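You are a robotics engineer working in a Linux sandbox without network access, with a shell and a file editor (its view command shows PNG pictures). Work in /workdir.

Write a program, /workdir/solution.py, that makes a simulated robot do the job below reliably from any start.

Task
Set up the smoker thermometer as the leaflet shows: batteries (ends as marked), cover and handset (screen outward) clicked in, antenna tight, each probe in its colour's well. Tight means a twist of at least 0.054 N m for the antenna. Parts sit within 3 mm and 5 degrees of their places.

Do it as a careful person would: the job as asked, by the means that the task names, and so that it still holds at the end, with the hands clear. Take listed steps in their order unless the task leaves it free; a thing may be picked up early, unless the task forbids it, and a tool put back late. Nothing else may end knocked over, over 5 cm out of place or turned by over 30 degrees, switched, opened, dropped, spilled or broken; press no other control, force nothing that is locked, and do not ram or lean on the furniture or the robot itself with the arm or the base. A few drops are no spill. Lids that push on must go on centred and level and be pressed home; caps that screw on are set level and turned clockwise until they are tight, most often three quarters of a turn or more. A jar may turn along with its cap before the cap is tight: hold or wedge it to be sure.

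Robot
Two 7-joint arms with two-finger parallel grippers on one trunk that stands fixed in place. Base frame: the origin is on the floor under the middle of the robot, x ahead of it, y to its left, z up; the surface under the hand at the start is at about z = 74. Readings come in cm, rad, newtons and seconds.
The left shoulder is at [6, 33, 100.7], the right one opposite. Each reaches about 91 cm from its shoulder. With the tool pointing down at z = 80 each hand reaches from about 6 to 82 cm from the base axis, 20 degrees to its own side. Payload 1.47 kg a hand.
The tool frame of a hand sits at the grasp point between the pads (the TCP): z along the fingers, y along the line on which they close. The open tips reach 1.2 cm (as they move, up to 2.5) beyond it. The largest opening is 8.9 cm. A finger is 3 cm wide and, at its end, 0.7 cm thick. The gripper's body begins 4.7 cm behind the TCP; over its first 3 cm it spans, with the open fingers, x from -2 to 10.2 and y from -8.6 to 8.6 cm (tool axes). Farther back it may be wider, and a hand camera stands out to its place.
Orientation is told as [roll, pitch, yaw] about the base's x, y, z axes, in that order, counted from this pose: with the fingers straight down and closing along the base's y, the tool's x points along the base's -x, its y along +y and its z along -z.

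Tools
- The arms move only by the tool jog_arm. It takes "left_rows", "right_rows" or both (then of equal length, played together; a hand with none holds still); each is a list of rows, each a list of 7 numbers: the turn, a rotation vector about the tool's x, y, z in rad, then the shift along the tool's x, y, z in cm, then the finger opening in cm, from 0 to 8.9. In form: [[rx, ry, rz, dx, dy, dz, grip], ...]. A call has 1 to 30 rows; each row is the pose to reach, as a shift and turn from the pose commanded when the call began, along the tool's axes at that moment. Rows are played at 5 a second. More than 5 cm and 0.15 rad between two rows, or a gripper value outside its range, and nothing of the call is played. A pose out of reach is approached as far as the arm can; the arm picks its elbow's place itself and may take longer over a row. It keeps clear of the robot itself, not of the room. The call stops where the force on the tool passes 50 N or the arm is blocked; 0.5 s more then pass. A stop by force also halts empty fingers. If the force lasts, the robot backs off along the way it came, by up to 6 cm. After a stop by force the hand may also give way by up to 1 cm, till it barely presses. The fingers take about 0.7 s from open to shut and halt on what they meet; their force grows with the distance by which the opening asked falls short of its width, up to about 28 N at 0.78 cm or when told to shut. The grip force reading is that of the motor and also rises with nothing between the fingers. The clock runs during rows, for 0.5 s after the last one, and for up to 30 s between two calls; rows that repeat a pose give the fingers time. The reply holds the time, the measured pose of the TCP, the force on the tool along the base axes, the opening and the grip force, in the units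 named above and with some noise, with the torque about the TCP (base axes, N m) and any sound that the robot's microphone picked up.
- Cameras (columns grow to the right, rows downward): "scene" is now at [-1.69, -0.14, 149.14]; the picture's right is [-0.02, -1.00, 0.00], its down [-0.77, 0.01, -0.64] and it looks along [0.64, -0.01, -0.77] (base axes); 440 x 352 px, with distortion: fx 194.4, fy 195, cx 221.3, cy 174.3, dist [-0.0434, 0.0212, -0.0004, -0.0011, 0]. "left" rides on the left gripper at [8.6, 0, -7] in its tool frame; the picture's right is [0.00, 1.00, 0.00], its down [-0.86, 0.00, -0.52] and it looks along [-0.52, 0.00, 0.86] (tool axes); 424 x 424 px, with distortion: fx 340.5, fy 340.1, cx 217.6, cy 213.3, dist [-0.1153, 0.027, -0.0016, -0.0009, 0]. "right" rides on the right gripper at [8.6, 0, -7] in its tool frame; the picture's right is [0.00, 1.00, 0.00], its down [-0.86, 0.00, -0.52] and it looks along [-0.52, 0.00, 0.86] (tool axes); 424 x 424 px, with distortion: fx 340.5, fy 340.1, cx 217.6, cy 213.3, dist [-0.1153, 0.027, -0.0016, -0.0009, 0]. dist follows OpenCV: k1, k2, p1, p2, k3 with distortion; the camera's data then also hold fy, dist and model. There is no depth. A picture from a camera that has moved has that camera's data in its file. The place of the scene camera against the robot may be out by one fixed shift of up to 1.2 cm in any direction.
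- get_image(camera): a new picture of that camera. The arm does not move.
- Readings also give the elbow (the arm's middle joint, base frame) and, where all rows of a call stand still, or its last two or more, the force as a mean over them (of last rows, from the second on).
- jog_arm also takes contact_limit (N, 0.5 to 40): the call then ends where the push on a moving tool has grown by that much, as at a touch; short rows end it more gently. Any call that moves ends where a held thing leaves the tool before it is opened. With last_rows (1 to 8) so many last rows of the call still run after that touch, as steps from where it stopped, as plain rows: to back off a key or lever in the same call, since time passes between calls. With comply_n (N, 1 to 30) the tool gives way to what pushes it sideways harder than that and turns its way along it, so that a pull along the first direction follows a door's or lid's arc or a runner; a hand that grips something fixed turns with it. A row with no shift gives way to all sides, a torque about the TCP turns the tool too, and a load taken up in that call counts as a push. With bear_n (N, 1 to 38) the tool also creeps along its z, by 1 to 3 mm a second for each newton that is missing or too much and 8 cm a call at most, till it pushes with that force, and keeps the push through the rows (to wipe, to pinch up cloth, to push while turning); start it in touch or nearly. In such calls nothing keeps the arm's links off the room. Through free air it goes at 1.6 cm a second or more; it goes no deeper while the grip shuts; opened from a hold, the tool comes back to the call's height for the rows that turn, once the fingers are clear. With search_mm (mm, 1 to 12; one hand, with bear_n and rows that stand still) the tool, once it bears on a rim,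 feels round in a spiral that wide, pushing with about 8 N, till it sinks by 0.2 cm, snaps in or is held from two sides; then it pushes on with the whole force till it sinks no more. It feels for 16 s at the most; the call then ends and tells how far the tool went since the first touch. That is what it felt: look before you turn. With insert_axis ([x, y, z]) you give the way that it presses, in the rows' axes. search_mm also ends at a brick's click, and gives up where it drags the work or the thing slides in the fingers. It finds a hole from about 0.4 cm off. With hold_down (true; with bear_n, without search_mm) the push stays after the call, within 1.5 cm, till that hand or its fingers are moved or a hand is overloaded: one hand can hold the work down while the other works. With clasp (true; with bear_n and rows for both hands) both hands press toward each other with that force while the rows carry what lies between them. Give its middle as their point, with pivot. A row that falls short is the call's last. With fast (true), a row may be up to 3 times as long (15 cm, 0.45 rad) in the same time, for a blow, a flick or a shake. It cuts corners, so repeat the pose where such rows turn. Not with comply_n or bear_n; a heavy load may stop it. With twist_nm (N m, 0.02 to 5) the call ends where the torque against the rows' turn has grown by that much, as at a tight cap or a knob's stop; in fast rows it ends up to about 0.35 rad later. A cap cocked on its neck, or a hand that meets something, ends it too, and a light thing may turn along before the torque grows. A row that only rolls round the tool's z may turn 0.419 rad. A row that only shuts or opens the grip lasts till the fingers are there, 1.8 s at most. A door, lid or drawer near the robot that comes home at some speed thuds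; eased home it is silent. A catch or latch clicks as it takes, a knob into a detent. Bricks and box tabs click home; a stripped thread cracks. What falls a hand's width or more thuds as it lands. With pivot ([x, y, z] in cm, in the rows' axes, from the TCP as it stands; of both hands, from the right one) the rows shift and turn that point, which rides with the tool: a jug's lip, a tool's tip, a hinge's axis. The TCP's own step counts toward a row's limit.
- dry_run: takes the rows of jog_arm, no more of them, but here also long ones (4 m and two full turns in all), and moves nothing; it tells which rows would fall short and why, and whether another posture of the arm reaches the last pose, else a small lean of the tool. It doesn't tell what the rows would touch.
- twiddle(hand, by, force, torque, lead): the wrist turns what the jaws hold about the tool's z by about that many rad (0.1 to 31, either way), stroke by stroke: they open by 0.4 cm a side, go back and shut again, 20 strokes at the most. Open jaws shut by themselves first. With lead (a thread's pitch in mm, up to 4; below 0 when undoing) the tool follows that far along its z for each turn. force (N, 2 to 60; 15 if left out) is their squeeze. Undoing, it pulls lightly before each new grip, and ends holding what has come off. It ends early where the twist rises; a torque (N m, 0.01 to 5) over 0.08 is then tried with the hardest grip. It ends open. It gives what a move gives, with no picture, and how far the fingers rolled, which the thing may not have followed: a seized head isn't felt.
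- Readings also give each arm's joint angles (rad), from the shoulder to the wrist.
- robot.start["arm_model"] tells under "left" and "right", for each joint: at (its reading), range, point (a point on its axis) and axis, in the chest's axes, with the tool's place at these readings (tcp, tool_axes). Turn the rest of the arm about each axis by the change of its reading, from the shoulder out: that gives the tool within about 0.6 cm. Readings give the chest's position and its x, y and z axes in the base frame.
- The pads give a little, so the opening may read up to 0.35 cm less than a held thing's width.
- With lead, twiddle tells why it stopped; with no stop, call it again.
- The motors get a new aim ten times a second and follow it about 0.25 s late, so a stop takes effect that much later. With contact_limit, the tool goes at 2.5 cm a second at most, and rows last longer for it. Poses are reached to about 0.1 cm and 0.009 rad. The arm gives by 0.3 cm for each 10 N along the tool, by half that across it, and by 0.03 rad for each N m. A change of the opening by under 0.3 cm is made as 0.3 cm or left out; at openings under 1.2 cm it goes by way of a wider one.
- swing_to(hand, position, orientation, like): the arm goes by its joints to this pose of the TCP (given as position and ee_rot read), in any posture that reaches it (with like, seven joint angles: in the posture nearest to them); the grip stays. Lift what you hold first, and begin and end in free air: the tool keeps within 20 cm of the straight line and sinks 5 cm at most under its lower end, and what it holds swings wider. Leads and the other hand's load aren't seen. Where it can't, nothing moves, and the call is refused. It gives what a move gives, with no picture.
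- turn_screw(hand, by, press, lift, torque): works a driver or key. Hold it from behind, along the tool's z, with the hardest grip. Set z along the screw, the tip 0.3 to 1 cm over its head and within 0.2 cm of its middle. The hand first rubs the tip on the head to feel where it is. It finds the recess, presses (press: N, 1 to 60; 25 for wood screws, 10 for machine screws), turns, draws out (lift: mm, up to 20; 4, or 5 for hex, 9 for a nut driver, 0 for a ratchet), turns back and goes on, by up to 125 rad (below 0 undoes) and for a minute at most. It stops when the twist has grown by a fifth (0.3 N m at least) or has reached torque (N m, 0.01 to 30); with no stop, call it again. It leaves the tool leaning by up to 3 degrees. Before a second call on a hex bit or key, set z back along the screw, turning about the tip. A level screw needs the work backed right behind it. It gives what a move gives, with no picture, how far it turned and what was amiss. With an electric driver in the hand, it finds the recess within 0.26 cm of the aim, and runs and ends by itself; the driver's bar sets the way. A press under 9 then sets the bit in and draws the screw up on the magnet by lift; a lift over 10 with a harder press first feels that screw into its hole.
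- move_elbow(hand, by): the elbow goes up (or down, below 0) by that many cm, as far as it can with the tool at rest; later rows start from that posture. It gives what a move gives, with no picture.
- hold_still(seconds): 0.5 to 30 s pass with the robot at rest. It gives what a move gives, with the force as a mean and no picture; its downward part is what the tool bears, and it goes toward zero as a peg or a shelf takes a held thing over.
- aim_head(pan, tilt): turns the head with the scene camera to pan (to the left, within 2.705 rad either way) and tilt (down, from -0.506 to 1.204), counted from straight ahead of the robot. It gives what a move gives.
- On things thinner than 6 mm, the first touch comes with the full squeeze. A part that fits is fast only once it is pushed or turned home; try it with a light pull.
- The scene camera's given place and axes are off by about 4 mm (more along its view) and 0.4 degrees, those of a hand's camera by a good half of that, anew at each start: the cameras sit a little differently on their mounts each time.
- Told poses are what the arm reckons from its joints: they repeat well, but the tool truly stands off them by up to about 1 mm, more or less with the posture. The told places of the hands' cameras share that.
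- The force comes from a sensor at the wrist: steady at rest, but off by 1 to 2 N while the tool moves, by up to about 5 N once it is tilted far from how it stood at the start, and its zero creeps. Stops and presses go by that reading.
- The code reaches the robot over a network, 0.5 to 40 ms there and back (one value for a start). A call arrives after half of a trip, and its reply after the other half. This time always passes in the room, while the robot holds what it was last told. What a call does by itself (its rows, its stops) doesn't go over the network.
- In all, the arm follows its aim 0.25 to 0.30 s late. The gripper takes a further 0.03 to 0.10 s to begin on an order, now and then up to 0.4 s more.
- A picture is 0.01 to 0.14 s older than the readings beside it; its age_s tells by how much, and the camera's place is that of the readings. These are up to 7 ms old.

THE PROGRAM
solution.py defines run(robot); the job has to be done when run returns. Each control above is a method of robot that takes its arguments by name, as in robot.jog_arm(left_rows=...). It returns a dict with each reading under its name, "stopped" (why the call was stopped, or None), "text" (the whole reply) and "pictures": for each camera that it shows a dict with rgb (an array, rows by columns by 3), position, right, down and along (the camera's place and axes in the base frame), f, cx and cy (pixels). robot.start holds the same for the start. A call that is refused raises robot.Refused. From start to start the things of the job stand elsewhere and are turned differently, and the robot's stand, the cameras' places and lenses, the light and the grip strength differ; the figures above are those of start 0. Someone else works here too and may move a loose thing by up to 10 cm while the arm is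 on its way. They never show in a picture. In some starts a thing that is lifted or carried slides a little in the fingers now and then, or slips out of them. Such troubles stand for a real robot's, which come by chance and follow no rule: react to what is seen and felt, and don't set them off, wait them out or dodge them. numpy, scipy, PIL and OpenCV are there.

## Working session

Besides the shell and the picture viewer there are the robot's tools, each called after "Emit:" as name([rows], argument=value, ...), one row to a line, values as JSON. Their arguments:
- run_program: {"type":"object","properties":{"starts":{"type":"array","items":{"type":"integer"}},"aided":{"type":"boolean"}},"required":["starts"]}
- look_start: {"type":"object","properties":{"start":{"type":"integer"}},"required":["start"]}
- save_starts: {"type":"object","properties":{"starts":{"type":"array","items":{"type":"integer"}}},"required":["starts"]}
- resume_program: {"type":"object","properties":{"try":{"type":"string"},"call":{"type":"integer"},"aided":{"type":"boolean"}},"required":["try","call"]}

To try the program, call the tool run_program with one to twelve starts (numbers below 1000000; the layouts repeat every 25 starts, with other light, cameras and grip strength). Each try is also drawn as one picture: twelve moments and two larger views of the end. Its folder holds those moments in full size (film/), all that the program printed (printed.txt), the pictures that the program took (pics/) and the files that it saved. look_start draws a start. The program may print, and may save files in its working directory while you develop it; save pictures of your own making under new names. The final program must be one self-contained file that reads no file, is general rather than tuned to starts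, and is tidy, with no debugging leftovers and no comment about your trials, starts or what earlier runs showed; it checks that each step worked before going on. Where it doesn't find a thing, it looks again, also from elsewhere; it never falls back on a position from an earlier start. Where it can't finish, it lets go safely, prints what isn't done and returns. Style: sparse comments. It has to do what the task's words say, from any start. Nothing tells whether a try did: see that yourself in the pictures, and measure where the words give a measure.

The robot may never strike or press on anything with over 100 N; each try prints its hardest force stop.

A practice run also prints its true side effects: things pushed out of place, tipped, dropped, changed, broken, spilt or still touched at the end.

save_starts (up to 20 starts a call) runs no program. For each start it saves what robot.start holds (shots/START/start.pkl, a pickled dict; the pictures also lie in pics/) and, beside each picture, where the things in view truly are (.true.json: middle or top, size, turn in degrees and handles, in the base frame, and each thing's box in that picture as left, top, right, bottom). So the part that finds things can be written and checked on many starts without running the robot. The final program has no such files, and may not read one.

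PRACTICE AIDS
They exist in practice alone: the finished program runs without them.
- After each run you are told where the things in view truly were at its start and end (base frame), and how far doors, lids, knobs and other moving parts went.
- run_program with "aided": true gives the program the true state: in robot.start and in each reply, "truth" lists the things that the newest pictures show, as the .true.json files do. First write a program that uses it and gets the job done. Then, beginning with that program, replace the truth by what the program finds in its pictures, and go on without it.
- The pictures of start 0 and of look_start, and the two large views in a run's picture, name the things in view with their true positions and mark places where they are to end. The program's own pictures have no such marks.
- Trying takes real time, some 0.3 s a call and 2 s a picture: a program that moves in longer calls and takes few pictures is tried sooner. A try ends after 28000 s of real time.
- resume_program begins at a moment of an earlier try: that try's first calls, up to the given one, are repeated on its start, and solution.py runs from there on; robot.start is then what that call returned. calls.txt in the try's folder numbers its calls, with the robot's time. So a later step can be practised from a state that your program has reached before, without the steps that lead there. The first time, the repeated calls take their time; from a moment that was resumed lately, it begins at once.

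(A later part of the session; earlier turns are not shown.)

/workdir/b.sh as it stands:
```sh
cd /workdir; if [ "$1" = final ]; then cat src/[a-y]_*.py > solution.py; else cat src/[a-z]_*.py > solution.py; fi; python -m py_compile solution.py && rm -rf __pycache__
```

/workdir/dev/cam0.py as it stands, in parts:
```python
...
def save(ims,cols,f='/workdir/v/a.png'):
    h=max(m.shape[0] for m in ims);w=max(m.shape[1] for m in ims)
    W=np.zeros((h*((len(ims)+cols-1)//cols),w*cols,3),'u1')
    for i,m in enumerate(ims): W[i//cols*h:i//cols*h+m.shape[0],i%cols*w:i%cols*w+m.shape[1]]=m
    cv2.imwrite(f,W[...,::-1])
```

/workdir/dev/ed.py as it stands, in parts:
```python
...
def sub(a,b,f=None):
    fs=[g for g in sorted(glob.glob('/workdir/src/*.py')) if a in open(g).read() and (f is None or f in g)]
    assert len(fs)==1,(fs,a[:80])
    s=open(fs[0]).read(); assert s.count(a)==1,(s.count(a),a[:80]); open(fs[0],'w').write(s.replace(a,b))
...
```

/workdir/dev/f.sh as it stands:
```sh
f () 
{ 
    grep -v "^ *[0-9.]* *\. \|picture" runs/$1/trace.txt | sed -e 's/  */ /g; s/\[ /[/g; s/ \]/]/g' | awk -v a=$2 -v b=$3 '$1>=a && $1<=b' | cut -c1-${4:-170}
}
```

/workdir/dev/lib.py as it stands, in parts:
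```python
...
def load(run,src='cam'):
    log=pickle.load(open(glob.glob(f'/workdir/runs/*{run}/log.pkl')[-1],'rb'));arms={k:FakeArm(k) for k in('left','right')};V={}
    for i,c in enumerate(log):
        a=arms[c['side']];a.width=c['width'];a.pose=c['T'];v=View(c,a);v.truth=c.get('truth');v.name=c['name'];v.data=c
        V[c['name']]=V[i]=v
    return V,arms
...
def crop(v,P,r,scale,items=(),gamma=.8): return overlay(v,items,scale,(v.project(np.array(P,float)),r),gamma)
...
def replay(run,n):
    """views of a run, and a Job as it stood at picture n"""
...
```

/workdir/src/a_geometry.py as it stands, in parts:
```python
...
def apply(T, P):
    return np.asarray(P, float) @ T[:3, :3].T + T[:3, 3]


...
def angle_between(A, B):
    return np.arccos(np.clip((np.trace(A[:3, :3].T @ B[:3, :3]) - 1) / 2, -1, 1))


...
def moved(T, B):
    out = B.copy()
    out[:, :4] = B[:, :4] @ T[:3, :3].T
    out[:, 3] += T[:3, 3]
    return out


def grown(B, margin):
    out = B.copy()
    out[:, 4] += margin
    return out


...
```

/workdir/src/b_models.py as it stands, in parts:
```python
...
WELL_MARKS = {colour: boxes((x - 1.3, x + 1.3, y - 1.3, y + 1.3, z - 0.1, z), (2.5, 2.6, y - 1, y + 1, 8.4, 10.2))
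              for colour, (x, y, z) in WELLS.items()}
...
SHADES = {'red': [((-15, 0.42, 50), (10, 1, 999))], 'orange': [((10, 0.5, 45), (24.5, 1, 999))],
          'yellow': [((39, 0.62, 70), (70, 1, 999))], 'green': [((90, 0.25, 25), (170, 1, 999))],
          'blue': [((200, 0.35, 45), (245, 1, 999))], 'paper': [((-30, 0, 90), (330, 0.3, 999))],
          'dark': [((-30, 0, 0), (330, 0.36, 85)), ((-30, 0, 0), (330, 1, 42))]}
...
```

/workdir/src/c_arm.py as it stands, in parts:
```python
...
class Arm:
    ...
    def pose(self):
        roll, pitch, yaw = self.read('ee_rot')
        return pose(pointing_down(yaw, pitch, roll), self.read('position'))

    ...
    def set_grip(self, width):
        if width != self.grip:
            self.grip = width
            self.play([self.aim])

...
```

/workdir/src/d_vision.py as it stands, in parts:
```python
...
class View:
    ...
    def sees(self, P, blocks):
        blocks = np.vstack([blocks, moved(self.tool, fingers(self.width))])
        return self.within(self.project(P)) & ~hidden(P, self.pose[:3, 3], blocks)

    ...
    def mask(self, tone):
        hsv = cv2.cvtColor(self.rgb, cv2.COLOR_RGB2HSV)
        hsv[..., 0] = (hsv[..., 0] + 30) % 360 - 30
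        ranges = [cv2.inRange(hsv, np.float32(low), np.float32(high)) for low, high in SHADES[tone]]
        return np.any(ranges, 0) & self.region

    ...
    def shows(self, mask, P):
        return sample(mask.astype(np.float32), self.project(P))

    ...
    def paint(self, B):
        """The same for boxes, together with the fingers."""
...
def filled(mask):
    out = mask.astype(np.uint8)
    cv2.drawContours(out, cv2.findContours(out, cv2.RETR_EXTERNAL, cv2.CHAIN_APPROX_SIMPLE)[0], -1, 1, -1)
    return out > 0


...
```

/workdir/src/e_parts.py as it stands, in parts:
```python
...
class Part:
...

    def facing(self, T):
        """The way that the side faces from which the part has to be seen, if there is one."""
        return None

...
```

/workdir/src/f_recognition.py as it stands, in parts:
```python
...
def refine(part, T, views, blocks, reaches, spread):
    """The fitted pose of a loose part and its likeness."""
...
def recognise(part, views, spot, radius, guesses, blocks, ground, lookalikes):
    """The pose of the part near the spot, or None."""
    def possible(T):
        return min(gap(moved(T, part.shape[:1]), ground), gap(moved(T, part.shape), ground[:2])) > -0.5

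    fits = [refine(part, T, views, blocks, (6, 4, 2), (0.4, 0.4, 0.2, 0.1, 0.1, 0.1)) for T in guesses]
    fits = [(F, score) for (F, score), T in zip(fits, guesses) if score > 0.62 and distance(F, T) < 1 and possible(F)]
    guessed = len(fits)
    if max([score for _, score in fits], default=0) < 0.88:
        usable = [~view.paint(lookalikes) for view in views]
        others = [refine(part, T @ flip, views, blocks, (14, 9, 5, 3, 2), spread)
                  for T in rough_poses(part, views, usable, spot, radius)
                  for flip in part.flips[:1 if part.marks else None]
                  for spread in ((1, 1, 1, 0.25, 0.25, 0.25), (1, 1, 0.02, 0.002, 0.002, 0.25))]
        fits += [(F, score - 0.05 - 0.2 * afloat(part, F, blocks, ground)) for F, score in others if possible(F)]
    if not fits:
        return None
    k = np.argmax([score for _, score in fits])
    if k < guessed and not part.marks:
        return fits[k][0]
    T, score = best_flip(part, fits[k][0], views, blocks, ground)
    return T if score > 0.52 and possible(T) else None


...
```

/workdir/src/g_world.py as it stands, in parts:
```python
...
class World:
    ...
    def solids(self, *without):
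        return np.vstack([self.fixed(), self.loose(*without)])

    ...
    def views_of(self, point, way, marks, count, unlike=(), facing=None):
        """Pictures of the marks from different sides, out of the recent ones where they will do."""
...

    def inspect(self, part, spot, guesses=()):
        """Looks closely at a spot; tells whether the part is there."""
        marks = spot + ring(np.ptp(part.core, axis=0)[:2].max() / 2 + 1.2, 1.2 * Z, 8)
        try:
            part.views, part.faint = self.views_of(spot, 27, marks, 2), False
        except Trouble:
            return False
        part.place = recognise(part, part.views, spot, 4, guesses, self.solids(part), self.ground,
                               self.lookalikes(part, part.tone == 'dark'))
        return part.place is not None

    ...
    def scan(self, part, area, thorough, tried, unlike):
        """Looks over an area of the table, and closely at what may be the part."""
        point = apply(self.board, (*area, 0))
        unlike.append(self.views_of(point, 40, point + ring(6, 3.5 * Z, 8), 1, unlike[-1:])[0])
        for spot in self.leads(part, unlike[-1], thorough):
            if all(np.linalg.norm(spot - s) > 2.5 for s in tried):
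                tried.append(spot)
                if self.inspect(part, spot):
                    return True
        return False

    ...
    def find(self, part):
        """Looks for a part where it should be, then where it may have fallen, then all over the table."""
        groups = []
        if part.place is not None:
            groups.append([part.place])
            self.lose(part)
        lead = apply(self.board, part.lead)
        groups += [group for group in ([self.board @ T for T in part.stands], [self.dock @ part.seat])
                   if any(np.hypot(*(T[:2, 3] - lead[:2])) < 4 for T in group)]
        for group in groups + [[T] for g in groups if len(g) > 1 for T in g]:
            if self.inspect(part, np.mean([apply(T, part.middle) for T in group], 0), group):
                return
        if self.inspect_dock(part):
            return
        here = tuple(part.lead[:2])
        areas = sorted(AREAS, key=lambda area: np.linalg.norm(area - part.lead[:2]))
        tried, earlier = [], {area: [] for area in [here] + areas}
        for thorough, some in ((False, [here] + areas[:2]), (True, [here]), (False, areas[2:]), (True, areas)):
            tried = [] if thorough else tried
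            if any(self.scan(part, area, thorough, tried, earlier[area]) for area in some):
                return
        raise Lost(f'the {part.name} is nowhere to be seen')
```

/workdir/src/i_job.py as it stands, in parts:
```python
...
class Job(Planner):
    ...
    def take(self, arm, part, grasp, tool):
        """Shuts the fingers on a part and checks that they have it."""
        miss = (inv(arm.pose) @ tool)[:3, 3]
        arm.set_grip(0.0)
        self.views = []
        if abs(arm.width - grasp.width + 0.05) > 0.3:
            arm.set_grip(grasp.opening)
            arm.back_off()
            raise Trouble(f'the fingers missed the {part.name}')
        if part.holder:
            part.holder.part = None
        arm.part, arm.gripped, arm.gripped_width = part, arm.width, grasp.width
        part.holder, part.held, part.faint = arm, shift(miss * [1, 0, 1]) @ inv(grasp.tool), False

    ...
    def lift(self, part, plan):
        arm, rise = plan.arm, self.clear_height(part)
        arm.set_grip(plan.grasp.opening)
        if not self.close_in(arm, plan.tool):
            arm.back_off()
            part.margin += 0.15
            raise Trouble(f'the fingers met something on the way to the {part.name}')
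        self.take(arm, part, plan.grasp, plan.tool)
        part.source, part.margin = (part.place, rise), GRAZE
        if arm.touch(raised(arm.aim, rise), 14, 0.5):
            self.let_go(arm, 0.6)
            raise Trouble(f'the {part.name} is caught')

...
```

```bash
cd /workdir && cat src/h_planning.py; . dev/f.sh; f 042_start230 291 325 170; f 042_start234 164 200 170
```

```text
# ---------------------------------------------------------------- planning

Choice = namedtuple('Choice', 'cost arm grasp tool', defaults=(None, None, None))
NO_CHOICE = Choice(np.inf)
SHUT = Grasp(None, 0.0, 0.0, 0)
HANDOVER_COST, DETOUR_COST = 5, 14
NUDGE_GAP = 0.6


def cheapest(choices):
    return min(choices, key=lambda c: c.cost, default=NO_CHOICE)


class Planner(World):
    """Chooses arms, grasps and tool poses."""

    def best_tool(self, arm, grasp, tools, way, around, bound=np.inf, watched=None, margin=GRAZE):
        """The cheapest of the tool poses at which the fingers can open and shut, and from which they can go that way."""
        ranked = []
        for T in tools[tools[:, 2, 2] < -0.45]:
            slack = min(arm.chain.slack(T), arm.chain.slack(shift(way) @ T))
            if slack > 0.9:
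                effort = angle_between(T, arm.aim) / 6 + distance(T, arm.aim) / 100
                ranked.append((lean(T) / 0.35 + 0.6 * max(0, 3.5 - slack) + effort, T))
        best, hand = Choice(bound), gripper(grasp.opening, grasp.width)
        for cost, T in sorted(ranked, key=lambda r: r[0]):
            if cost > best.cost:
                break
            if gap(moved(T, hand), self.floors, 0.5) < 0.05 or gap(moved(T, hand), around, 0.5) < margin:
                continue
            passed = [shift(u * way) @ T for u in np.linspace(0, 1, 3 + int(np.linalg.norm(way[:2]) / 2))]
            passed += [P @ shift(-4 * Z) for P in (passed[0], passed[-1])]
            room = gap(np.vstack([moved(P, hand) for P in passed]), around, 2.5)
            cost += 0.5 / (max(room, 0) + 0.15) + 30 * max(-room, 0)
            if watched is not None:
                cost += 2 * hidden(watched, (shift(way) @ T @ arm.camera)[:3, 3], around).mean()
            if room > margin and cost < best.cost and self.can_take(arm, T):
                best = Choice(cost, arm, grasp, T)
        return best if best.arm else NO_CHOICE

    @staticmethod
    def can_take(arm, T):
        q = arm.chain.posture(T)
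        return q is not None and abs(q[6]) < arm.chain.high[6] - 0.15

    def plan_seat(self, arm, part, grasp, bound=np.inf):
        """The tool pose at which a part, held with this grasp, has gone into its place."""
        entered, rise = raised(self.dock @ part.seat, part.entry), max(part.rim - part.entry + 1.5, 4)
        return self.best_tool(arm, grasp._replace(opening=grasp.width + 0.5), entered @ np.array(part.turns) @ grasp.tool,
                              rise * Z, self.solids(part), bound, apply(raised(entered, rise), [part.middle]))

    def takers(self, arm, part):
        """The grasps with which an arm can seat a part, the cheapest first."""
        seats = [(grasp, self.plan_seat(arm, part, grasp)) for grasp in part.grasps if grasp.opening > grasp.width + 1.5]
        return sorted((Choice(grasp.cost + seat.cost, arm, grasp) for grasp, seat in seats if seat.arm),
                      key=lambda c: c.cost)

    @staticmethod
    def fit_together(giving, taking):
        """Whether two hands can hold a part at once, and either can open."""
        between = inv(giving.tool) @ taking.tool
        return gap(gripper(round(min(giving.width + 1.4, OPEN), 1), giving.width),
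                   moved(between, gripper(taking.opening, taking.width))) > 0.3

    def clear_height(self, part):
        """How far a part has to be lifted to come free."""
        around = self.solids(part)
        for height in np.arange(3, 14, 0.5):
            if gap(moved(raised(part.place, height), part.shape), around) > 1.4:
                return height
        return 3

    def plan_pick(self, part, margin, near=None):
        """The best way to pick a part up, with an eye to how it gets to its place; near is an earlier choice."""
        around, rise = self.solids(part), self.clear_height(part) * Z
        best, takers = NO_CHOICE, {}
        for grasp in sorted(part.grasps, key=lambda g: g.cost):
            tools = part.place @ np.array(part.turns) @ grasp.tool
            if near:
                tools = tools[(abs(tools - near.tool) <= (0.25, 0.25, 0.25, 1.3)).all((1, 2))]
            for arm in [near.arm] if near else self.arms:
                pick = self.best_tool(arm, grasp, tools, rise, around, best.cost - grasp.cost - 0.2, margin=margin)
                if not pick.arm:
                    continue
                cost = grasp.cost + pick.cost + sum(2 for T in part.failed if np.allclose(T, pick.tool, atol=0.3))
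                onward = min(self.plan_seat(arm, part, grasp, best.cost - cost).cost, DETOUR_COST)
                if part.large and onward > HANDOVER_COST and cost + HANDOVER_COST < best.cost:
                    other = self.other(arm)
                    if other not in takers:
                        takers[other] = self.takers(other, part)
                    taker = next((c for c in takers[other] if self.fit_together(grasp, c.grasp)), NO_CHOICE)
                    onward = min(onward, HANDOVER_COST + taker.cost / 2)
                best = cheapest([best, pick._replace(cost=cost + onward)])
        return best

    def plan_handover(self, giver, grasp):
        """The other arm's grasp and the giver's pose for passing a part over, or None."""
        taker = self.other(giver)
        toward = unit(taker.chain.shoulder - giver.chain.shoulder)
        for choice in self.takers(taker, giver.part):
            if not self.fit_together(grasp, choice.grasp):
                continue
            a, b = grasp.tool[:3, 2], choice.grasp.tool[:3, 2]
            axes = frame(a - b, a + b + 1e-3 * grasp.tool[:3, 0], giver.part.middle)
            for tilt, x, z in product((0, 20, -20, 45, -45, 90, -90), (41, 36), (14, 20)):
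                T = frame(toward, rot(tilt * DEG * Y) @ -Z, (x, 0, TABLE_Z + z)) @ inv(axes)
                ends = ((giver, T @ grasp.tool), (taker, T @ choice.grasp.tool))
                if all(gap(moved(tool, gripper(OPEN)), np.vstack([self.solids(), self.floors])) > 3
                       and self.can_take(arm, tool) and self.can_take(arm, tool @ shift(-7 * Z)) for arm, tool in ends):
                    return choice.grasp, T @ grasp.tool
        return None

    def plan_show(self, arm):
        """A pose that holds a part out toward the other hand, with the pads level."""
        toward = unit(self.other(arm).chain.shoulder - arm.chain.shoulder)
        poses = [turn(yaw * DEG * Z) @ frame(sense * X, toward, (0, 0, 0)) for yaw in (0, 25, -25) for sense in (1, -1)]
        for T in poses:
            T = shift((42, 0, TABLE_Z + 20) - apply(T @ arm.part.held, arm.part.middle)) @ T
            if self.can_take(arm, T) and gap(arm.solids(T), self.solids()) > 3:
                return T
        raise Trouble(f'no way to show the {arm.part.name}')

    def plan_rest(self, arm, grasp):
        """The tool pose for laying the held part down in the open."""
        part, choices = arm.part, []
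        around, grasp = self.solids(), grasp._replace(opening=min(grasp.width + 1.2, OPEN))
        flips = part.flips if part.marks else part.flips[:1]
        for rank, (rest, flip) in enumerate(product(part.rests[:1] if part.round else part.rests, flips)):
            for (x, y), yaw in product(RESTING_PLACES, range(0, 360, 45)):
                T = pose(rot(yaw * DEG * Z) @ rest) @ flip
                T = shift(apply(self.board, (x, y, -BOARD_THICKNESS)) - apply(T, part.middle) * [1, 1, 0]
                          - apply(T, corners(part.shape))[..., 2].min() * Z) @ T
                cost = abs(y) / 16 + rank + angle_between(T, self.dock @ part.seat) / 3
                if cost < cheapest(choices).cost and gap(moved(T, part.shape), around) > 3.5:
                    choice = self.best_tool(arm, grasp, T @ np.array(part.turns) @ grasp.tool, 4 * Z, around,
                                            cheapest(choices).cost - cost)
                    choices.append(choice._replace(cost=choice.cost + cost))
        return cheapest(choices)

    def plan_poke(self, part, point):
        """The tool pose that has the shut fingertips on the point."""
        tools = []
        for yaw, pitch in product(range(0, 360, 90), (0, 15, -15)):
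            R = pointing_down(heading(self.dock) + yaw * DEG, pitch * DEG)
            tools.append(pose(R, point - R @ [-1.4 * np.sign(pitch), 0, tip_reach(0)]))
        return cheapest(self.best_tool(arm, SHUT, np.array(tools), 3 * Z, self.solids(part)) for arm in self.arms)

    @staticmethod
    def fingertips(point, along, lead):
        """Tool poses that have the shut fingertips down at the point, with the edge that is foremost along lead."""
        across, tips, tools = np.cross(Z, along), np.array(oblong(-1.5, 1.5, -0.7, 0.7, tip_reach(0))), []
        for yaw, pitch, roll in product(range(0, 360, 15), range(-45, 46, 15), range(-30, 31, 10)):
            R = rot(roll * DEG * along) @ rot(-pitch * DEG * across) @ pointing_down(
                np.arctan2(along[1], along[0]) + yaw * DEG)
            Q = tips @ R.T
            front = Q[Q @ lead > (Q @ lead).max() - 0.3]
            breadth = np.ptp(front @ across)
            if breadth > 1.2 if lead[2] else front[:, 2].mean() - Q[:, 2].min() < 0.8 or pitch > 0:
                tools += [pose(R, point + aside * across - np.r_[front.mean(0)[:2], Q[:, 2].min()])
                          for aside in (0, 0.5, -0.5) + (1, -1, 1.3, -1.3) * int(breadth > 2.5)]
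        return np.array(tools)

    def nudges(self, part):
        """Groups of a direction and the tool poses for it: pushes from behind, and last drags from on top."""
        P = apply(part.place, corners(part.shape)).reshape(-1, 3)
        own = [unit(a * [1, 1, 0]) for a in part.place[:3, [2] if part.round else [0, 1, 2]].T if abs(a[2]) < 0.3]
        others = [a for a in self.board[:3, :2].T if all(abs(a @ b) < 0.99 for b in own)]
        for axes in (own, others):
            pushes = []
            for direction in axes + [-a for a in axes]:
                rear = P[P @ direction < (P @ direction).min() + 1.5].mean(0)
                behind = rear + direction * (((P - rear) @ direction).min() - NUDGE_GAP)
                pushes.append((direction, self.fingertips(np.r_[behind[:2], P[:, 2].min() + 0.3], direction, direction)))
            yield False, pushes
        if own:
            top = np.r_[apply(part.place, part.middle)[:2], P[:, 2].max()]
            tools = np.vstack([self.fingertips(top + k * own[0], own[0], -Z) for k in (0, 0.6, -0.6)])
            yield True, [(sense * axis, tools) for axis in own + others for sense in (1, -1)]

    def plan_nudge(self, part):
        """A move along the surface that takes a hemmed-in part toward where it can be grasped."""
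        start, around = part.place, self.solids(part)
        bulk = part.shape[:1] if isinstance(part, Probe) else part.shape
        for dragging, open_ways in self.nudges(part):
            for length in (1.5, 3, 5, 8, 11, 15, 20):
                for direction, tools in open_ways[:]:
                    rolls = dragging and part.round and abs(direction @ start[:3, 2]) < 0.8
                    way = (3 if rolls else length + NUDGE_GAP) * direction
                    swept = [moved(shift(u * direction) @ start, bulk) for u in np.arange(length + 0.6)]
                    plan = NO_CHOICE
                    if gap(np.vstack(swept), np.vstack([around, self.floors])) > -0.3:
                        plan = cheapest(self.best_tool(arm, SHUT, tools, way, around) for arm in self.arms)
                    if not plan.arm:
                        open_ways = [w for w in open_ways if w[0] is not direction]
                        continue
                    part.place = shift(length * direction) @ start
                    helps, part.place = self.plan_pick(part, max(part.margin, 0.1)).arm, start
                    if helps:
                        return plan, way, dragging
        return None
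 291.8 !take Trouble('the fingers missed the battery')
 291.8 !pick Trouble('the fingers missed the battery')
 291.8 !bring Trouble('the fingers missed the battery')
 291.8 !install Trouble('the fingers missed the battery')
 291.8 >recover battery
 294.8 <refit_dock None T([63.82 -5.54 75.2] x[1. 0.01 -0.] z[0. 0. 1.])
 294.8 >install battery
 294.8 >find battery
 294.8 >inspect battery [61.82 10.4 76.3] [T([61.87 11.14 76.21] x[-0.01 -0.11 -0.99] z[0.06 0.99 -0.11])]
 296.4 <inspect True T([61.82 11.11 76.21] x[-0.02 -0.15 -0.99] z[0.11 0.98 -0.15])
 296.4 <find None T([61.82 11.11 76.21] x[-0.02 -0.15 -0.99] z[0.11 0.98 -0.15])
 296.4 >bring battery
 296.4 >pick battery
 296.4 <plan_pick Choice(7.7 left T([61.64 11.45 78.68] x[0.06 0.93 0.37] z[0.12 0.36 -0.93]) open 2.9) 
 296.4 >hover left T([61.64 11.45 78.68] x[0.06 0.93 0.37] z[0.12 0.36 -0.93]) 3.00
 307.2 >confirm battery view42
 307.2 <confirm None T([61.84 11.03 76.31] x[-0.02 -0.14 -0.99] z[0.12 0.98 -0.15])
 307.2 <plan_pick Choice(7.5 left T([61.45 11.39 78.74] x[0.02 0.93 0.36] z[0.19 0.35 -0.92]) open 2.9) 
 308.7 >close_in left T([61.45 11.39 78.74] x[0.02 0.93 0.36] z[0.19 0.35 -0.92])
 313.9 <close_in True 
 313.9 >take left battery grasp T([61.45 11.39 78.74] x[0.02 0.93 0.36] z[0.19 0.35 -0.92])
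 316.8 >insert left
 316.8 >line_up left
 324.6 <refit_dock None T([63.92 -5.41 75.2] x[1. 0.01 -0.] z[0. 0. 1.])
 324.6 <line_up T([66.58 -0.8 80.09] x[0.01 -0.86 0.5] z[0. -0.5 -0.86]) 
 164.7 !take Trouble('the fingers missed the battery')
 164.7 !pick Trouble('the fingers missed the battery')
 164.7 !bring Trouble('the fingers missed the battery')
 164.7 !install Trouble('the fingers missed the battery')
 164.7 >recover battery
 167.3 <refit_dock None T([59.21 -0.5 75.2] x[1. -0. 0.] z[-0. 0. 1.])
 167.3 >install battery
 167.3 >find battery
 167.3 >inspect battery [57.16 16.21 76.46] [T([57.16 16.96 76.44] x[-0. -0.03 -1.] z[0. 1. -0.03])]
 173.3 <inspect True T([57.15 16.99 76.22] x[-0. 0.03 -1.] z[-0.01 1. 0.03])
 173.3 <find None T([57.15 16.99 76.22] x[-0. 0.03 -1.] z[-0.01 1. 0.03])
 173.3 >bring battery
 173.3 >pick battery
 173.3 <plan_pick Choice(4.6 left T([57.15 16.92 78.3] x[-0.01 1. 0.03] z[-0. 0.03 -1.]) open 2.9) 
 173.3 >hover left T([57.15 16.92 78.3] x[-0.01 1. 0.03] z[-0. 0.03 -1.]) 3.00
 180.7 >confirm battery view29
 180.7 <confirm None T([57.06 17.04 76.31] x[0. 0.03 -1.] z[0. 1. 0.03])
 180.7 <plan_pick Choice(4.2 left T([57.06 16.98 78.39] x[0. 1. 0.03] z[0. 0.03 -1.]) open 2.9) 
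 182.0 >close_in left T([57.06 16.98 78.39] x[0. 1. 0.03] z[0. 0.03 -1.])
 187.1 <close_in True 
 187.1 >take left battery grasp T([57.06 16.98 78.39] x[0. 1. 0.03] z[0. 0.03 -1.])
 190.1 >insert left
 190.1 >line_up left
 195.2 <refit_dock None T([59.23 -0.53 75.2] x[1. -0. 0.] z[-0. 0. 1.])
 195.2 <line_up T([56.54 3.89 79.63] x[-0. -1. 0.] z[0. -0. -1.]) 
```

```bash
cd /workdir && for r in 235 237; do echo == $r; grep -n -B22 -A22 "!confirm Trouble('the yellow" runs/042_start$r/trace.txt | grep -v " \. " | cut -c1-200; done; echo; grep -n -B12 -A6 "!.*slipped" runs/042_start234/trace.txt | cut -c1-200 | head -90
```

```text
== 235
447- 480.8    <try_spot None 0.06
448- 480.8   <insert True 
449- 480.8  <bring right 
450- 480.8  >let_go right 1.00
453- 483.1 >install yellow probe
454- 483.1  >bring yellow probe
455- 483.1   >pick yellow probe
456- 483.1    <plan_pick Choice(2.0 right T([ 63.7  -33.98  87.49] x[ 1. -0.  0.] z[ 0. -0. -1.]) open 2.7) 
457- 483.1    >hover right T([ 63.7  -33.98  87.49] x[ 1. -0.  0.] z[ 0. -0. -1.]) 3.00
460- 487.5    picture 42 right
461- 487.5    >confirm yellow probe view42
462: 487.5    !confirm Trouble('the yellow probe is not where it was')
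463- 487.5   !pick Trouble('the yellow probe is not where it was')
464- 487.5  !bring Trouble('the yellow probe is not where it was')
465- 487.5 !install Trouble('the yellow probe is not where it was')
466- 487.5 >recover yellow probe
469- 490.4  picture 43 right
470- 490.4  <refit_dock None T([59.11 -5.45 75.2 ] x[1.   0.02 0.  ] z[-0.  0.  1.])
471- 490.4 >install yellow probe
472- 490.4  >find yellow probe
473- 490.4   >inspect yellow probe [ 63.73 -27.93  86.12] [T([ 63.74 -21.96  75.65] x[1. 0. 0.] z[-0.  0.  1.]),T([ 63.75 -25.96  75.67] x[1. 0. 0.] z[-0.  0.  1.]),T([ 63.75 -29.96  75.68] x[1. 0. 0.
475- 492.2    picture 44 right
477- 494.2    picture 45 right
478- 494.2   <inspect True T([ 63.74 -34.04  75.57] x[ 1. -0.  0.] z[-0.  0.  1.])
479- 494.2  <find None T([ 63.74 -34.04  75.57] x[ 1. -0.  0.] z[-0.  0.  1.])
480- 494.2  >bring yellow probe
481- 494.2   >pick yellow probe
482- 494.2    <plan_pick Choice(1.9 right T([ 63.72 -34.    87.47] x[ 0.  1. -0.] z[ 0. -0. -1.]) open 2.7) 
483- 494.2    >hover right T([ 63.72 -34.    87.47] x[ 0.  1. -0.] z[ 0. -0. -1.]) 3.00
== 237
480- 479.2    <try_spot None 0.02
481- 479.2   <insert True 
482- 479.2  <bring left 
483- 479.2  >let_go left 1.00
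486- 481.4 >install yellow probe
487- 481.4  >bring yellow probe
488- 481.4   >pick yellow probe
489- 481.4    <plan_pick Choice(4.9 right T([ 63.44 -19.09  87.52] x[0.99 0.   0.14] z[ 0.14 -0.   -0.99]) open 2.7) 
490- 481.4    >hover right T([ 63.44 -19.09  87.52] x[0.99 0.   0.14] z[ 0.14 -0.   -0.99]) 3.00
494- 487.2    picture 46 right
495- 487.2    >confirm yellow probe view46
496: 487.2    !confirm Trouble('the yellow probe is not where it was')
497- 487.2   !pick Trouble('the yellow probe is not where it was')
498- 487.2  !bring Trouble('the yellow probe is not where it was')
499- 487.2 !install Trouble('the yellow probe is not where it was')
500- 487.2 >recover yellow probe
503- 489.8  picture 47 right
504- 489.8  <refit_dock None T([58.43  9.76 75.2 ] x[ 1.    0.04 -0.  ] z[0. 0. 1.])
505- 489.8 >install yellow probe
506- 489.8  >find yellow probe
507- 489.8   >inspect yellow probe [ 63.83 -12.91  86.07] [T([63.8  -6.92 75.62] x[ 1.    0.01 -0.  ] z[0. 0. 1.]),T([ 63.82 -10.92  75.62] x[ 1.    0.01 -0.  ] z[0. 0. 1.]),T([ 63.84 -14.92  75.63] x
509- 491.6    picture 48 right
511- 493.6    picture 49 right
512- 493.6   <inspect True T([ 63.72 -18.97  75.51] x[ 1.  0. -0.] z[0. 0. 1.])
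513- 493.6  <find None T([ 63.72 -18.97  75.51] x[ 1.  0. -0.] z[0. 0. 1.])
514- 493.6  >bring yellow probe
515- 493.6   >pick yellow probe
516- 493.6    <plan_pick Choice(4.1 right T([ 63.89 -19.26  87.59] x[-0.5   0.86  0.14] z[-0.07  0.12 -0.99]) open 2.7) 
517- 493.6    >hover right T([ 63.89 -19.26  87.59] x[-0.5   0.86  0.14] z[-0.07  0.12 -0.99]) 3.00

504- 503.0    <confirm None T([ 63.66 -28.98  75.62] x[ 1. -0.  0.] z[-0.  0.  1.])
505- 503.0    <plan_pick Choice(1.9 right T([ 63.65 -28.93  87.52] x[ 1. -0.  0.] z[ 0. -0. -1.]) open 2.7) 
506- 504.1    . jog_arm r 1  p[ 63.7  -28.96  93.51] w2.65 F[ 0.6  0.6 -0.3]  
507- 504.1    >close_in right T([ 63.65 -28.93  87.52] x[ 1. -0.  0.] z[ 0. -0. -1.])
508- 505.5     . jog_arm r 4  p[ 63.62 -28.94  91.03] w2.65 F[0.6 0.5 0. ]  
509- 507.3     . jog_arm r 6 3.5 p[ 63.69 -28.92  88.73] w2.65 F[ 0.6  0.5 -0.2]  
510- 509.3     . jog_arm r 7 3 p[ 63.7  -28.87  87.49] w2.65 F[0.6 0.5 0. ]  
511- 509.3    <close_in True 
512- 509.3    >take right yellow probe grasp T([ 63.65 -28.93  87.52] x[ 1. -0.  0.] z[ 0. -0. -1.])
513- 510.5     . jog_arm r 1  p[ 63.71 -28.88  87.51] w1.47 F[0.5 0.4 0.2]  
514- 515.0    . jog_arm r 21 14 p[ 63.62 -28.9   97.82] w0.00 F[ 0.4  0.4 -0.3] stopped in row 21 (right hand): the held thing left the tool; the commanded pose is now the measured one heard: thud
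515- 516.1    . hold_still r   p[ 63.63 -28.9   97.81] w0.00 F[ 0.5  0.4 -0.3]  
516: 516.1   !pick Slipped('the yellow probe slipped')
517: 516.1  !bring Slipped('the yellow probe slipped')
518: 516.1 !install Slipped('the yellow probe slipped')
519- 516.1 >recover yellow probe
520- 517.0  . jog_arm r 1  p[ 63.63 -28.9   97.81] w3.00 F[ 0.5  0.5 -0.2]  
521- 518.9  . swing_to r   p[53.94 -1.31 98.35] w3.00 F[ 0.5  0.7 -0.2]  
522- 520.0  . jog_arm r 1  p[54.06 -1.3  98.41] w8.88 F[ 0.6  0.5 -0.2]  
523- 520.0  picture 47 right
524- 520.0  <refit_dock None T([59.15 -0.56 75.2 ] x[ 1.    0.01 -0.  ] z[0. 0. 1.])
--
715- 689.7   >insert left
716- 689.7    >line_up left
717- 693.1     . swing_to r   p[ 30.02 -40.89 108.7 ] w8.88 F[ 0.9  0.7 -0.1]  
718- 697.0     . swing_to l   p[56.16 -6.35 95.06] w5.61 F[-0.2  0.2 -1.2]  
719- 697.9     . swing_to l   p[56.11 -6.32 90.  ] w5.61 F[-0.8  0.1 -2.1]  
720- 697.9     picture 65 left
721- 697.9     <refit_dock None T([59.16 -0.62 75.2 ] x[1. 0. 0.] z[-0.  0.  1.])
722- 697.9     <held_pose T([-0.   -0.03  5.68] x[-1.    0.    0.01] z[-0.01 -0.   -1.  ]) was T([-0.01 -0.03  4.36] x[-1.    0.    0.01] z[-0.01 -0.   -1.  ]) info [ 1.32  0.    0.    0.96  0.59 64. 
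723- 697.9     >examine left
724- 699.4      . swing_to l   p[56.08 -6.39 95.04] w5.61 F[-0.8  0.3 -1.2]  
725- 702.5      . swing_to l   p[40.1   0.86 92.4 ] w0.00 F[-1.9  0.1 -1.3] stopped (left hand): the held thing left the tool; the commanded pose is now the measured one heard: thud
726- 703.6      . hold_still r   p[ 29.99 -40.9  108.67] w8.88 F[0.7 0.7 0. ]  
727: 703.6     !examine Slipped('the handset slipped')
728: 703.6    !line_up Slipped('the handset slipped')
729: 703.6   !insert Slipped('the handset slipped')
730: 703.6  !bring Slipped('the handset slipped')
731: 703.6 !install Slipped('the handset slipped')
732- 703.6 >recover handset
733- 704.5  . jog_arm l 1  p[40.27  0.79 92.48] w3.00 F[ 0.1 -0.2 -1.1]  
734- 705.7  . swing_to l   p[40.32  0.81 97.5 ] w3.00 F[-0.6 -0.2 -0.8]  
735- 707.9  . swing_to l   p[54.63  4.39 98.32] w3.00 F[-0.6 -0.3 -1. ]  
736- 709.1  . jog_arm l 1  p[54.62  4.4  98.24] w8.88 F[-0.3 -0.4 -0.6]  
737- 709.1  picture 66 left
```

```bash
cd /workdir/dev && cat > t31.py <<'E'
from lib import *
ims=[]
for run,n in (('042_start235',42),('042_start237',46)):
    V,J=replay(run,n)
    part=J.parts[6];view=V[n];blocks=J.solids(part)
    T,score=refine(part, part.place, [view], blocks, (12, 8, 4, 2), (0.4, 0.4, 0.08, 0.05, 0.05, 0.1))
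    print(score,apply(T,part.middle)-apply(part.place,part.middle),angle_between(T,part.place))
    T2,score=refine(part, part.place, [view], blocks, (5,3, 2), (0.4, 0.4, 0.08, 0.05, 0.05, 0.1))
    print(score,apply(T2,part.middle)-apply(part.place,part.middle),angle_between(T2,part.place))
    ims.append(crop(view,apply(T,part.middle),100,3,[(part.body,T,blocks)]))
    ims.append(crop(view,apply(T,part.middle),100,3,[(part.body,part.place,blocks)]))
save(ims,2)
E
rm -f ../v/a.png; python t31.py
```

```text
0.4075690607229869 [-0.011  0.037 -0.006] 0.00024163356859451595
0.39605871505207485 [-0.011  0.036 -0.005] 0.00024857731996104197
0.40520126781155985 [-0.177  0.204  0.007] 0.00016050343781415235
0.4049912575752504 [-0.176  0.204  0.007] 0.0001587417997013359
```

View /workdir/v/a.png

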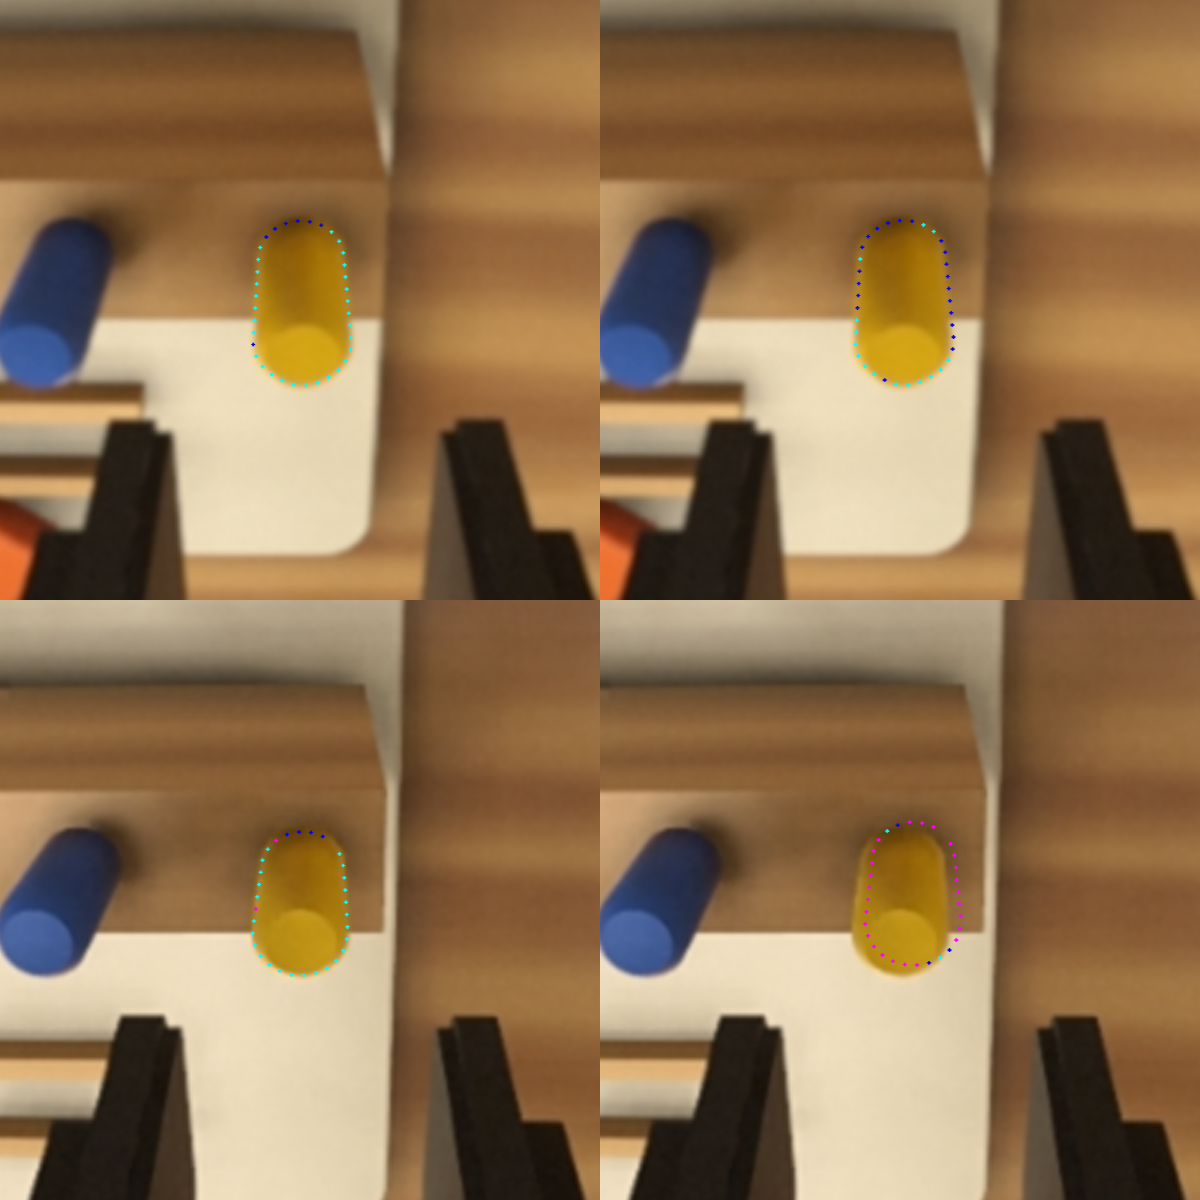

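```bash
cd /workdir/dev && cat > t32.py <<'E'
from lib import *
import os
Hy=np.zeros((30,20));Hw=np.zeros((30,20));rows=[]
for f in sorted(glob.glob('/workdir/runs/04[2]_*/log.pkl')+glob.glob('/workdir/runs/03[68]_*/log.pkl')):
    run=f.split('/')[-2]
    log=pickle.load(open(f,'rb'))
    n=max(i for i,c in enumerate(log) if i<30)
    V,J=replay(run,n)
    part=J.parts[6]
    if part.place is None: continue
    P=apply(part.place, part.middle + np.vstack([k * (part.core - part.middle) for k in (0.3, 0.55, 0.8)]))
    blocks=J.solids(part);sh=[];sh2=[];fp=[];fp2=[]
    for v in V[8:]:
        c=v.data
        if not c['parts'] or c['parts'][6][1] is None or not np.allclose(c['parts'][6][1],part.place,atol=.3) or c['parts'][6][3]: 
            if len(sh)>6: break
        s=v.sees(P,blocks)
        hsv=cv2.cvtColor(v.rgb,cv2.COLOR_RGB2HSV)
        SHADES['y2']=SHADES['yellow'][:1]+[((35,0.82,55),(70,1,999))]
        m1,m2=v.mask('yellow'),v.mask('y2')
        hull=cv2.dilate(v.hull(apply(part.place,part.core)).view('u1'),np.ones((15,15),'u1'))>0
        marks=v.paint(grown(moved(J.dock,WELL_MARKS['yellow']),.8))
        fp.append((m1&~hull&~marks).sum());fp2.append((m2&~hull&~marks).sum())
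        if s.mean()>.9 and np.linalg.norm(v.pose[:3,3]-P[0])<35 and c['parts'] and not c['parts'][6][3] and (c['parts'][6][1] is None or np.allclose(c['parts'][6][1],part.place,atol=.3)):
            sh.append(v.shows(filled(m1),P).mean());sh2.append(v.shows(filled(m2),P).mean())
    print(run,np.array(sh).round(2)[:9],np.array(sh2).round(2)[:9],int(np.median(fp)),int(np.median(fp2)),max(fp),max(fp2))
E
python t32.py
```

```text
036_start200 [1.   0.98 1.   1.   1.   1.   0.99 1.   0.93] [1. 1. 1. 1. 1. 1. 1. 1. 1.] 53 61 166 254
036_start201 [1.   1.   1.   1.   1.   1.   1.   1.   0.94] [1. 1. 1. 1. 1. 1. 1. 1. 1.] 32 40 132 148
036_start202 [0.99 0.84 0.99 0.99 0.99 0.91 0.92 0.94 0.79] [1.   0.99 1.   1.   1.   0.93 1.   1.   0.98] 17 17 93 226
036_start204 [1.   1.   1.   0.98 0.99 0.58 0.94 0.96 0.99] [1.   1.   1.   1.   1.   0.99 1.   1.   1.  ] 23 41 248 300
036_start206 [1.   0.99 0.98 1.   1.   0.99 0.99 1.   0.77] [1.   1.   1.   1.   1.   1.   1.   1.   0.98] 15 32 95 206
036_start207 [1.   0.99 1.   1.   0.99 0.98 0.98 1.   1.  ] [1.   1.   1.   1.   1.   1.   0.99 1.   1.  ] 17 20 207 239
036_start209 [1.   0.72 0.98 0.98 1.   1.   0.98 0.98 0.55] [1.   0.98 1.   1.   1.   1.   1.   1.   0.92] 17 39 97 287
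036_start211 [1.   0.98 1.   1.   1.   0.95 0.99 1.   1.  ] [1. 1. 1. 1. 1. 1. 1. 1. 1.] 48 52 171 199
036_start212 [1.   1.   1.   1.   1.   1.   1.   1.   0.99] [1. 1. 1. 1. 1. 1. 1. 1. 1.] 27 40 190 294
036_start213 [1.   0.77 0.99 1.   1.   0.73 0.98 1.   1.  ] [1.   0.99 1.   1.   1.   0.99 1.   1.   1.  ] 25 29 150 232
036_start214 [0.99 0.87 0.96 1.   0.99 0.98 1.   1.   1.  ] [0.99 0.88 1.   1.   1.   1.   1.   1.   1.  ] 34 34 215 309
036_start215 [1.   0.98 1.   1.   1.   1.   0.99 1.   0.99] [1. 1. 1. 1. 1. 1. 1. 1. 1.] 40 45 393 899
038_start205 [1.   0.91 0.99 1.   1.   0.91 0.98 1.   0.92] [1.   0.92 1.   1.   1.   0.91 1.   1.   1.  ] 23 24 256 319
038_start210 [0.97 1.   1.   0.97 0.89 1.   0.99 0.93 0.83] [1.   1.   1.   1.   0.99 1.   0.99 1.   0.98] 8 12 105 106
038_start216 [1.   1.   1.   1.   1.   1.   1.   1.   0.99] [1. 1. 1. 1. 1. 1. 1. 1. 1.] 39 40 219 305
038_start218 [1.   1.   1.   1.   0.99 1.   1.   1.   1.  ] [1. 1. 1. 1. 1. 1. 1. 1. 1.] 32 36 339 340
038_start219 [1.   0.98 1.   1.   0.99 0.99 0.99 1.   0.83] [1. 1. 1. 1. 1. 1. 1. 1. 1.] 46 51 1162 1165
038_start220 [1.   1.   1.   1.   1.   1.   1.   1.   0.98] [1. 1. 1. 1. 1. 1. 1. 1. 1.] 11 14 161 265
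038_start221 [1.   1.   1.   1.   1.   1.   1.   1.   0.92] [1. 1. 1. 1. 1. 1. 1. 1. 1.] 43 58 186 268
038_start222 [0.98 0.9  0.67 1.   1.   0.99 0.89 1.   0.99] [0.99 0.93 0.94 1.   1.   1.   0.99 1.   1.  ] 39 43 189 252
038_start224 [0.99 0.93 0.99 1.   0.99 0.67 0.95 1.   1.  ] [1.   1.   1.   1.   1.   0.99 1.   1.   1.  ] 42 42 330 467
038_start226 [0.99 0.98 0.99 1.   0.98 0.98 0.83 1.   1.  ] [0.99 1.   1.   1.   0.99 1.   0.99 1.   1.  ] 15 19 172 318
042_start227 [0.99 0.98 1.   1.   1.   0.92 0.98 1.  ] [1.   1.   1.   1.   1.   0.94 1.   1.  ] 6 6 165 170
042_start228 [1.   0.96 1.   0.97 1.   0.95 1.   0.96 0.9 ] [1.   1.   1.   1.   1.   1.   1.   1.   0.99] 28 31 120 215
042_start229 [1.   0.84 0.99 1.   0.99 0.64 0.94 1.   0.99] [1.   0.99 1.   1.   1.   0.97 1.   1.   1.  ] 42 42 238 280
042_start230 [1.   0.92 0.99 1.   1.   0.92 0.98 1.   1.  ] [1.   0.93 1.   1.   1.   0.92 1.   1.   1.  ] 16 17 233 317
042_start231 [1.   0.99 1.   1.   1.   1.   1.   1.   0.89] [1.   1.   1.   1.   1.   1.   1.   1.   0.99] 18 18 157 270
042_start232 [1.   0.98 0.99 0.99 1.   0.99 1.   0.98 1.  ] [1.   1.   0.99 1.   1.   1.   1.   1.   1.  ] 17 21 134 144
042_start233 [1.   1.   1.   1.   1.   1.   1.   1.   0.54] [1.   1.   1.   1.   1.   1.   1.   1.   0.96] 47 60 176 293
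042_start234 [1.   0.98 1.   1.   1.   1.   1.   1.   0.91] [1. 1. 1. 1. 1. 1. 1. 1. 1.] 36 38 186 274
042_start235 [1.   0.96 1.   0.99 0.99 0.96 1.   0.99 0.65] [1.   1.   1.   1.   1.   1.   1.   1.   0.95] 22 30 191 240
042_start236 [1.   0.93 1.   1.   1.   0.99 1.   1.   0.94] [1.   0.95 1.   1.   1.   1.   1.   1.   1.  ] 55 65 194 303
042_start237 [0.96 1.   1.   1.   0.98 1.   0.99 1.   0.9 ] [0.97 1.   1.   1.   0.99 1.   0.99 1.   0.98] 26 31 200 309
042_start238 [1.   0.99 1.   1.   1.   0.94 0.99 1.   1.  ] [1. 1. 1. 1. 1. 1. 1. 1. 1.] 29 35 164 282
```

```bash
cd /workdir && cat dev/ed.py && PYTHONPATH=dev python - <<'E'
from ed import *
sub("""'yellow': [((39, 0.62, 70), (70, 1, 999))], 'green': [((90, 0.25, 25), (170, 1, 999))],
          'blue': [((200, 0.35, 45), (245, 1, 999))], 'paper': [((-30, 0, 90), (330, 0.3, 999))],""",
"""'yellow': [((39, 0.62, 70), (70, 1, 999)), ((35, 0.82, 55), (70, 1, 999))],
          'green': [((90, 0.25, 25), (170, 1, 999))], 'blue': [((200, 0.35, 45), (245, 1, 999))],
          'paper': [((-30, 0, 90), (330, 0.3, 999))],""")
sub("for flip in part.flips[:1 if part.marks else None]\n", "for flip in part.flips[:1 if isinstance(part, Handset) else None]\n")
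sub('''    def inspect(self, part, spot, guesses=()):''','''    def inspect(self, part, spot, guesses=(), unlike=()):''')
sub('''self.views_of(spot, 27, marks, 2), False''','''self.views_of(spot, 27, marks, 2, unlike), False''')
sub('''        """Looks over an area of the table, and closely at what may be the part."""''',
    '''        """Looks over an area, and closely at what may be the part; if thorough, once more from other sides."""''')
sub('''            if all(np.linalg.norm(spot - s) > 2.5 for s in tried):
                tried.append(spot)
                if self.inspect(part, spot):
                    return True
''','''            before = [views for other, views in tried if np.linalg.norm(spot - other) < 2.5]
            if len(before) <= thorough:
                if self.inspect(part, spot, unlike=sum(before, [])):
                    return True
                tried.append((spot, part.views))
''')
sub('''            tried = [] if thorough else tried
''','')
sub('''        if abs(arm.width - grasp.width + 0.05) > 0.3:
            arm.set_grip(grasp.opening)
''','''        if abs(arm.width - grasp.width + 0.05) > 0.3:
            if arm.width > grasp.width:
                part.keep_clearer()
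            arm.set_grip(grasp.opening)
''')
sub('''            part.margin += 0.15
''','''            part.keep_clearer()
''')
sub('''    def facing(self, T):
        """The way''','''    def keep_clearer(self):
        self.margin = max(self.margin, 0) + 0.15

    def facing(self, T):
        """The way''')
E
sh b.sh; grep -n "info" src/[a-y]_*.py; awk 'length>120 {print FILENAME": "FNR": "length}' src/[a-y]_*.py
```

```text
import glob
def sub(a,b,f=None):
    fs=[g for g in sorted(glob.glob('/workdir/src/*.py')) if a in open(g).read() and (f is None or f in g)]
    assert len(fs)==1,(fs,a[:80])
    s=open(fs[0]).read(); assert s.count(a)==1,(s.count(a),a[:80]); open(fs[0],'w').write(s.replace(a,b))
def between(a,z,b,f=None):
    """replaces from a up to (not including) z"""
    fs=[g for g in sorted(glob.glob('/workdir/src/*.py')) if a in open(g).read() and (f is None or f in g)]
    assert len(fs)==1,(fs,a[:80])
    s=open(fs[0]).read();assert s.count(a)==1,a; i=s.index(a);j=s.index(z,i+len(a)) if z else len(s);open(fs[0],'w').write(s[:i]+b+s[j:])
src/f_recognition.py:217:    held_pose.info = (*SLIDES[k, :3], support[k], support[(SLIDES[:, :3] == 0).all(1)].max(), len(E))
src/f_recognition.py:229:    slid_pose.info = (score, distance(F, T), angle_between(F, T), *([mismatch(part, F @ flip, views, blocks) for flip in part.flips] if part.marks else []))
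src/i_job.py:374:            seated.info = (score, np.linalg.norm(apply(T, part.middle) - apply(seat, part.middle)), angle_between(T, seat), *([mismatch(part, seat @ flip, views, blocks) for flip in part.flips] if part.marks else []))
src/e_parts.py: 177: 122
src/f_recognition.py: 229: 156
src/g_world.py: 46: 123
src/g_world.py: 213: 122
src/h_planning.py: 20: 121
src/h_planning.py: 51: 122
src/h_planning.py: 56: 121
src/h_planning.py: 175: 121
src/i_job.py: 374: 217
```

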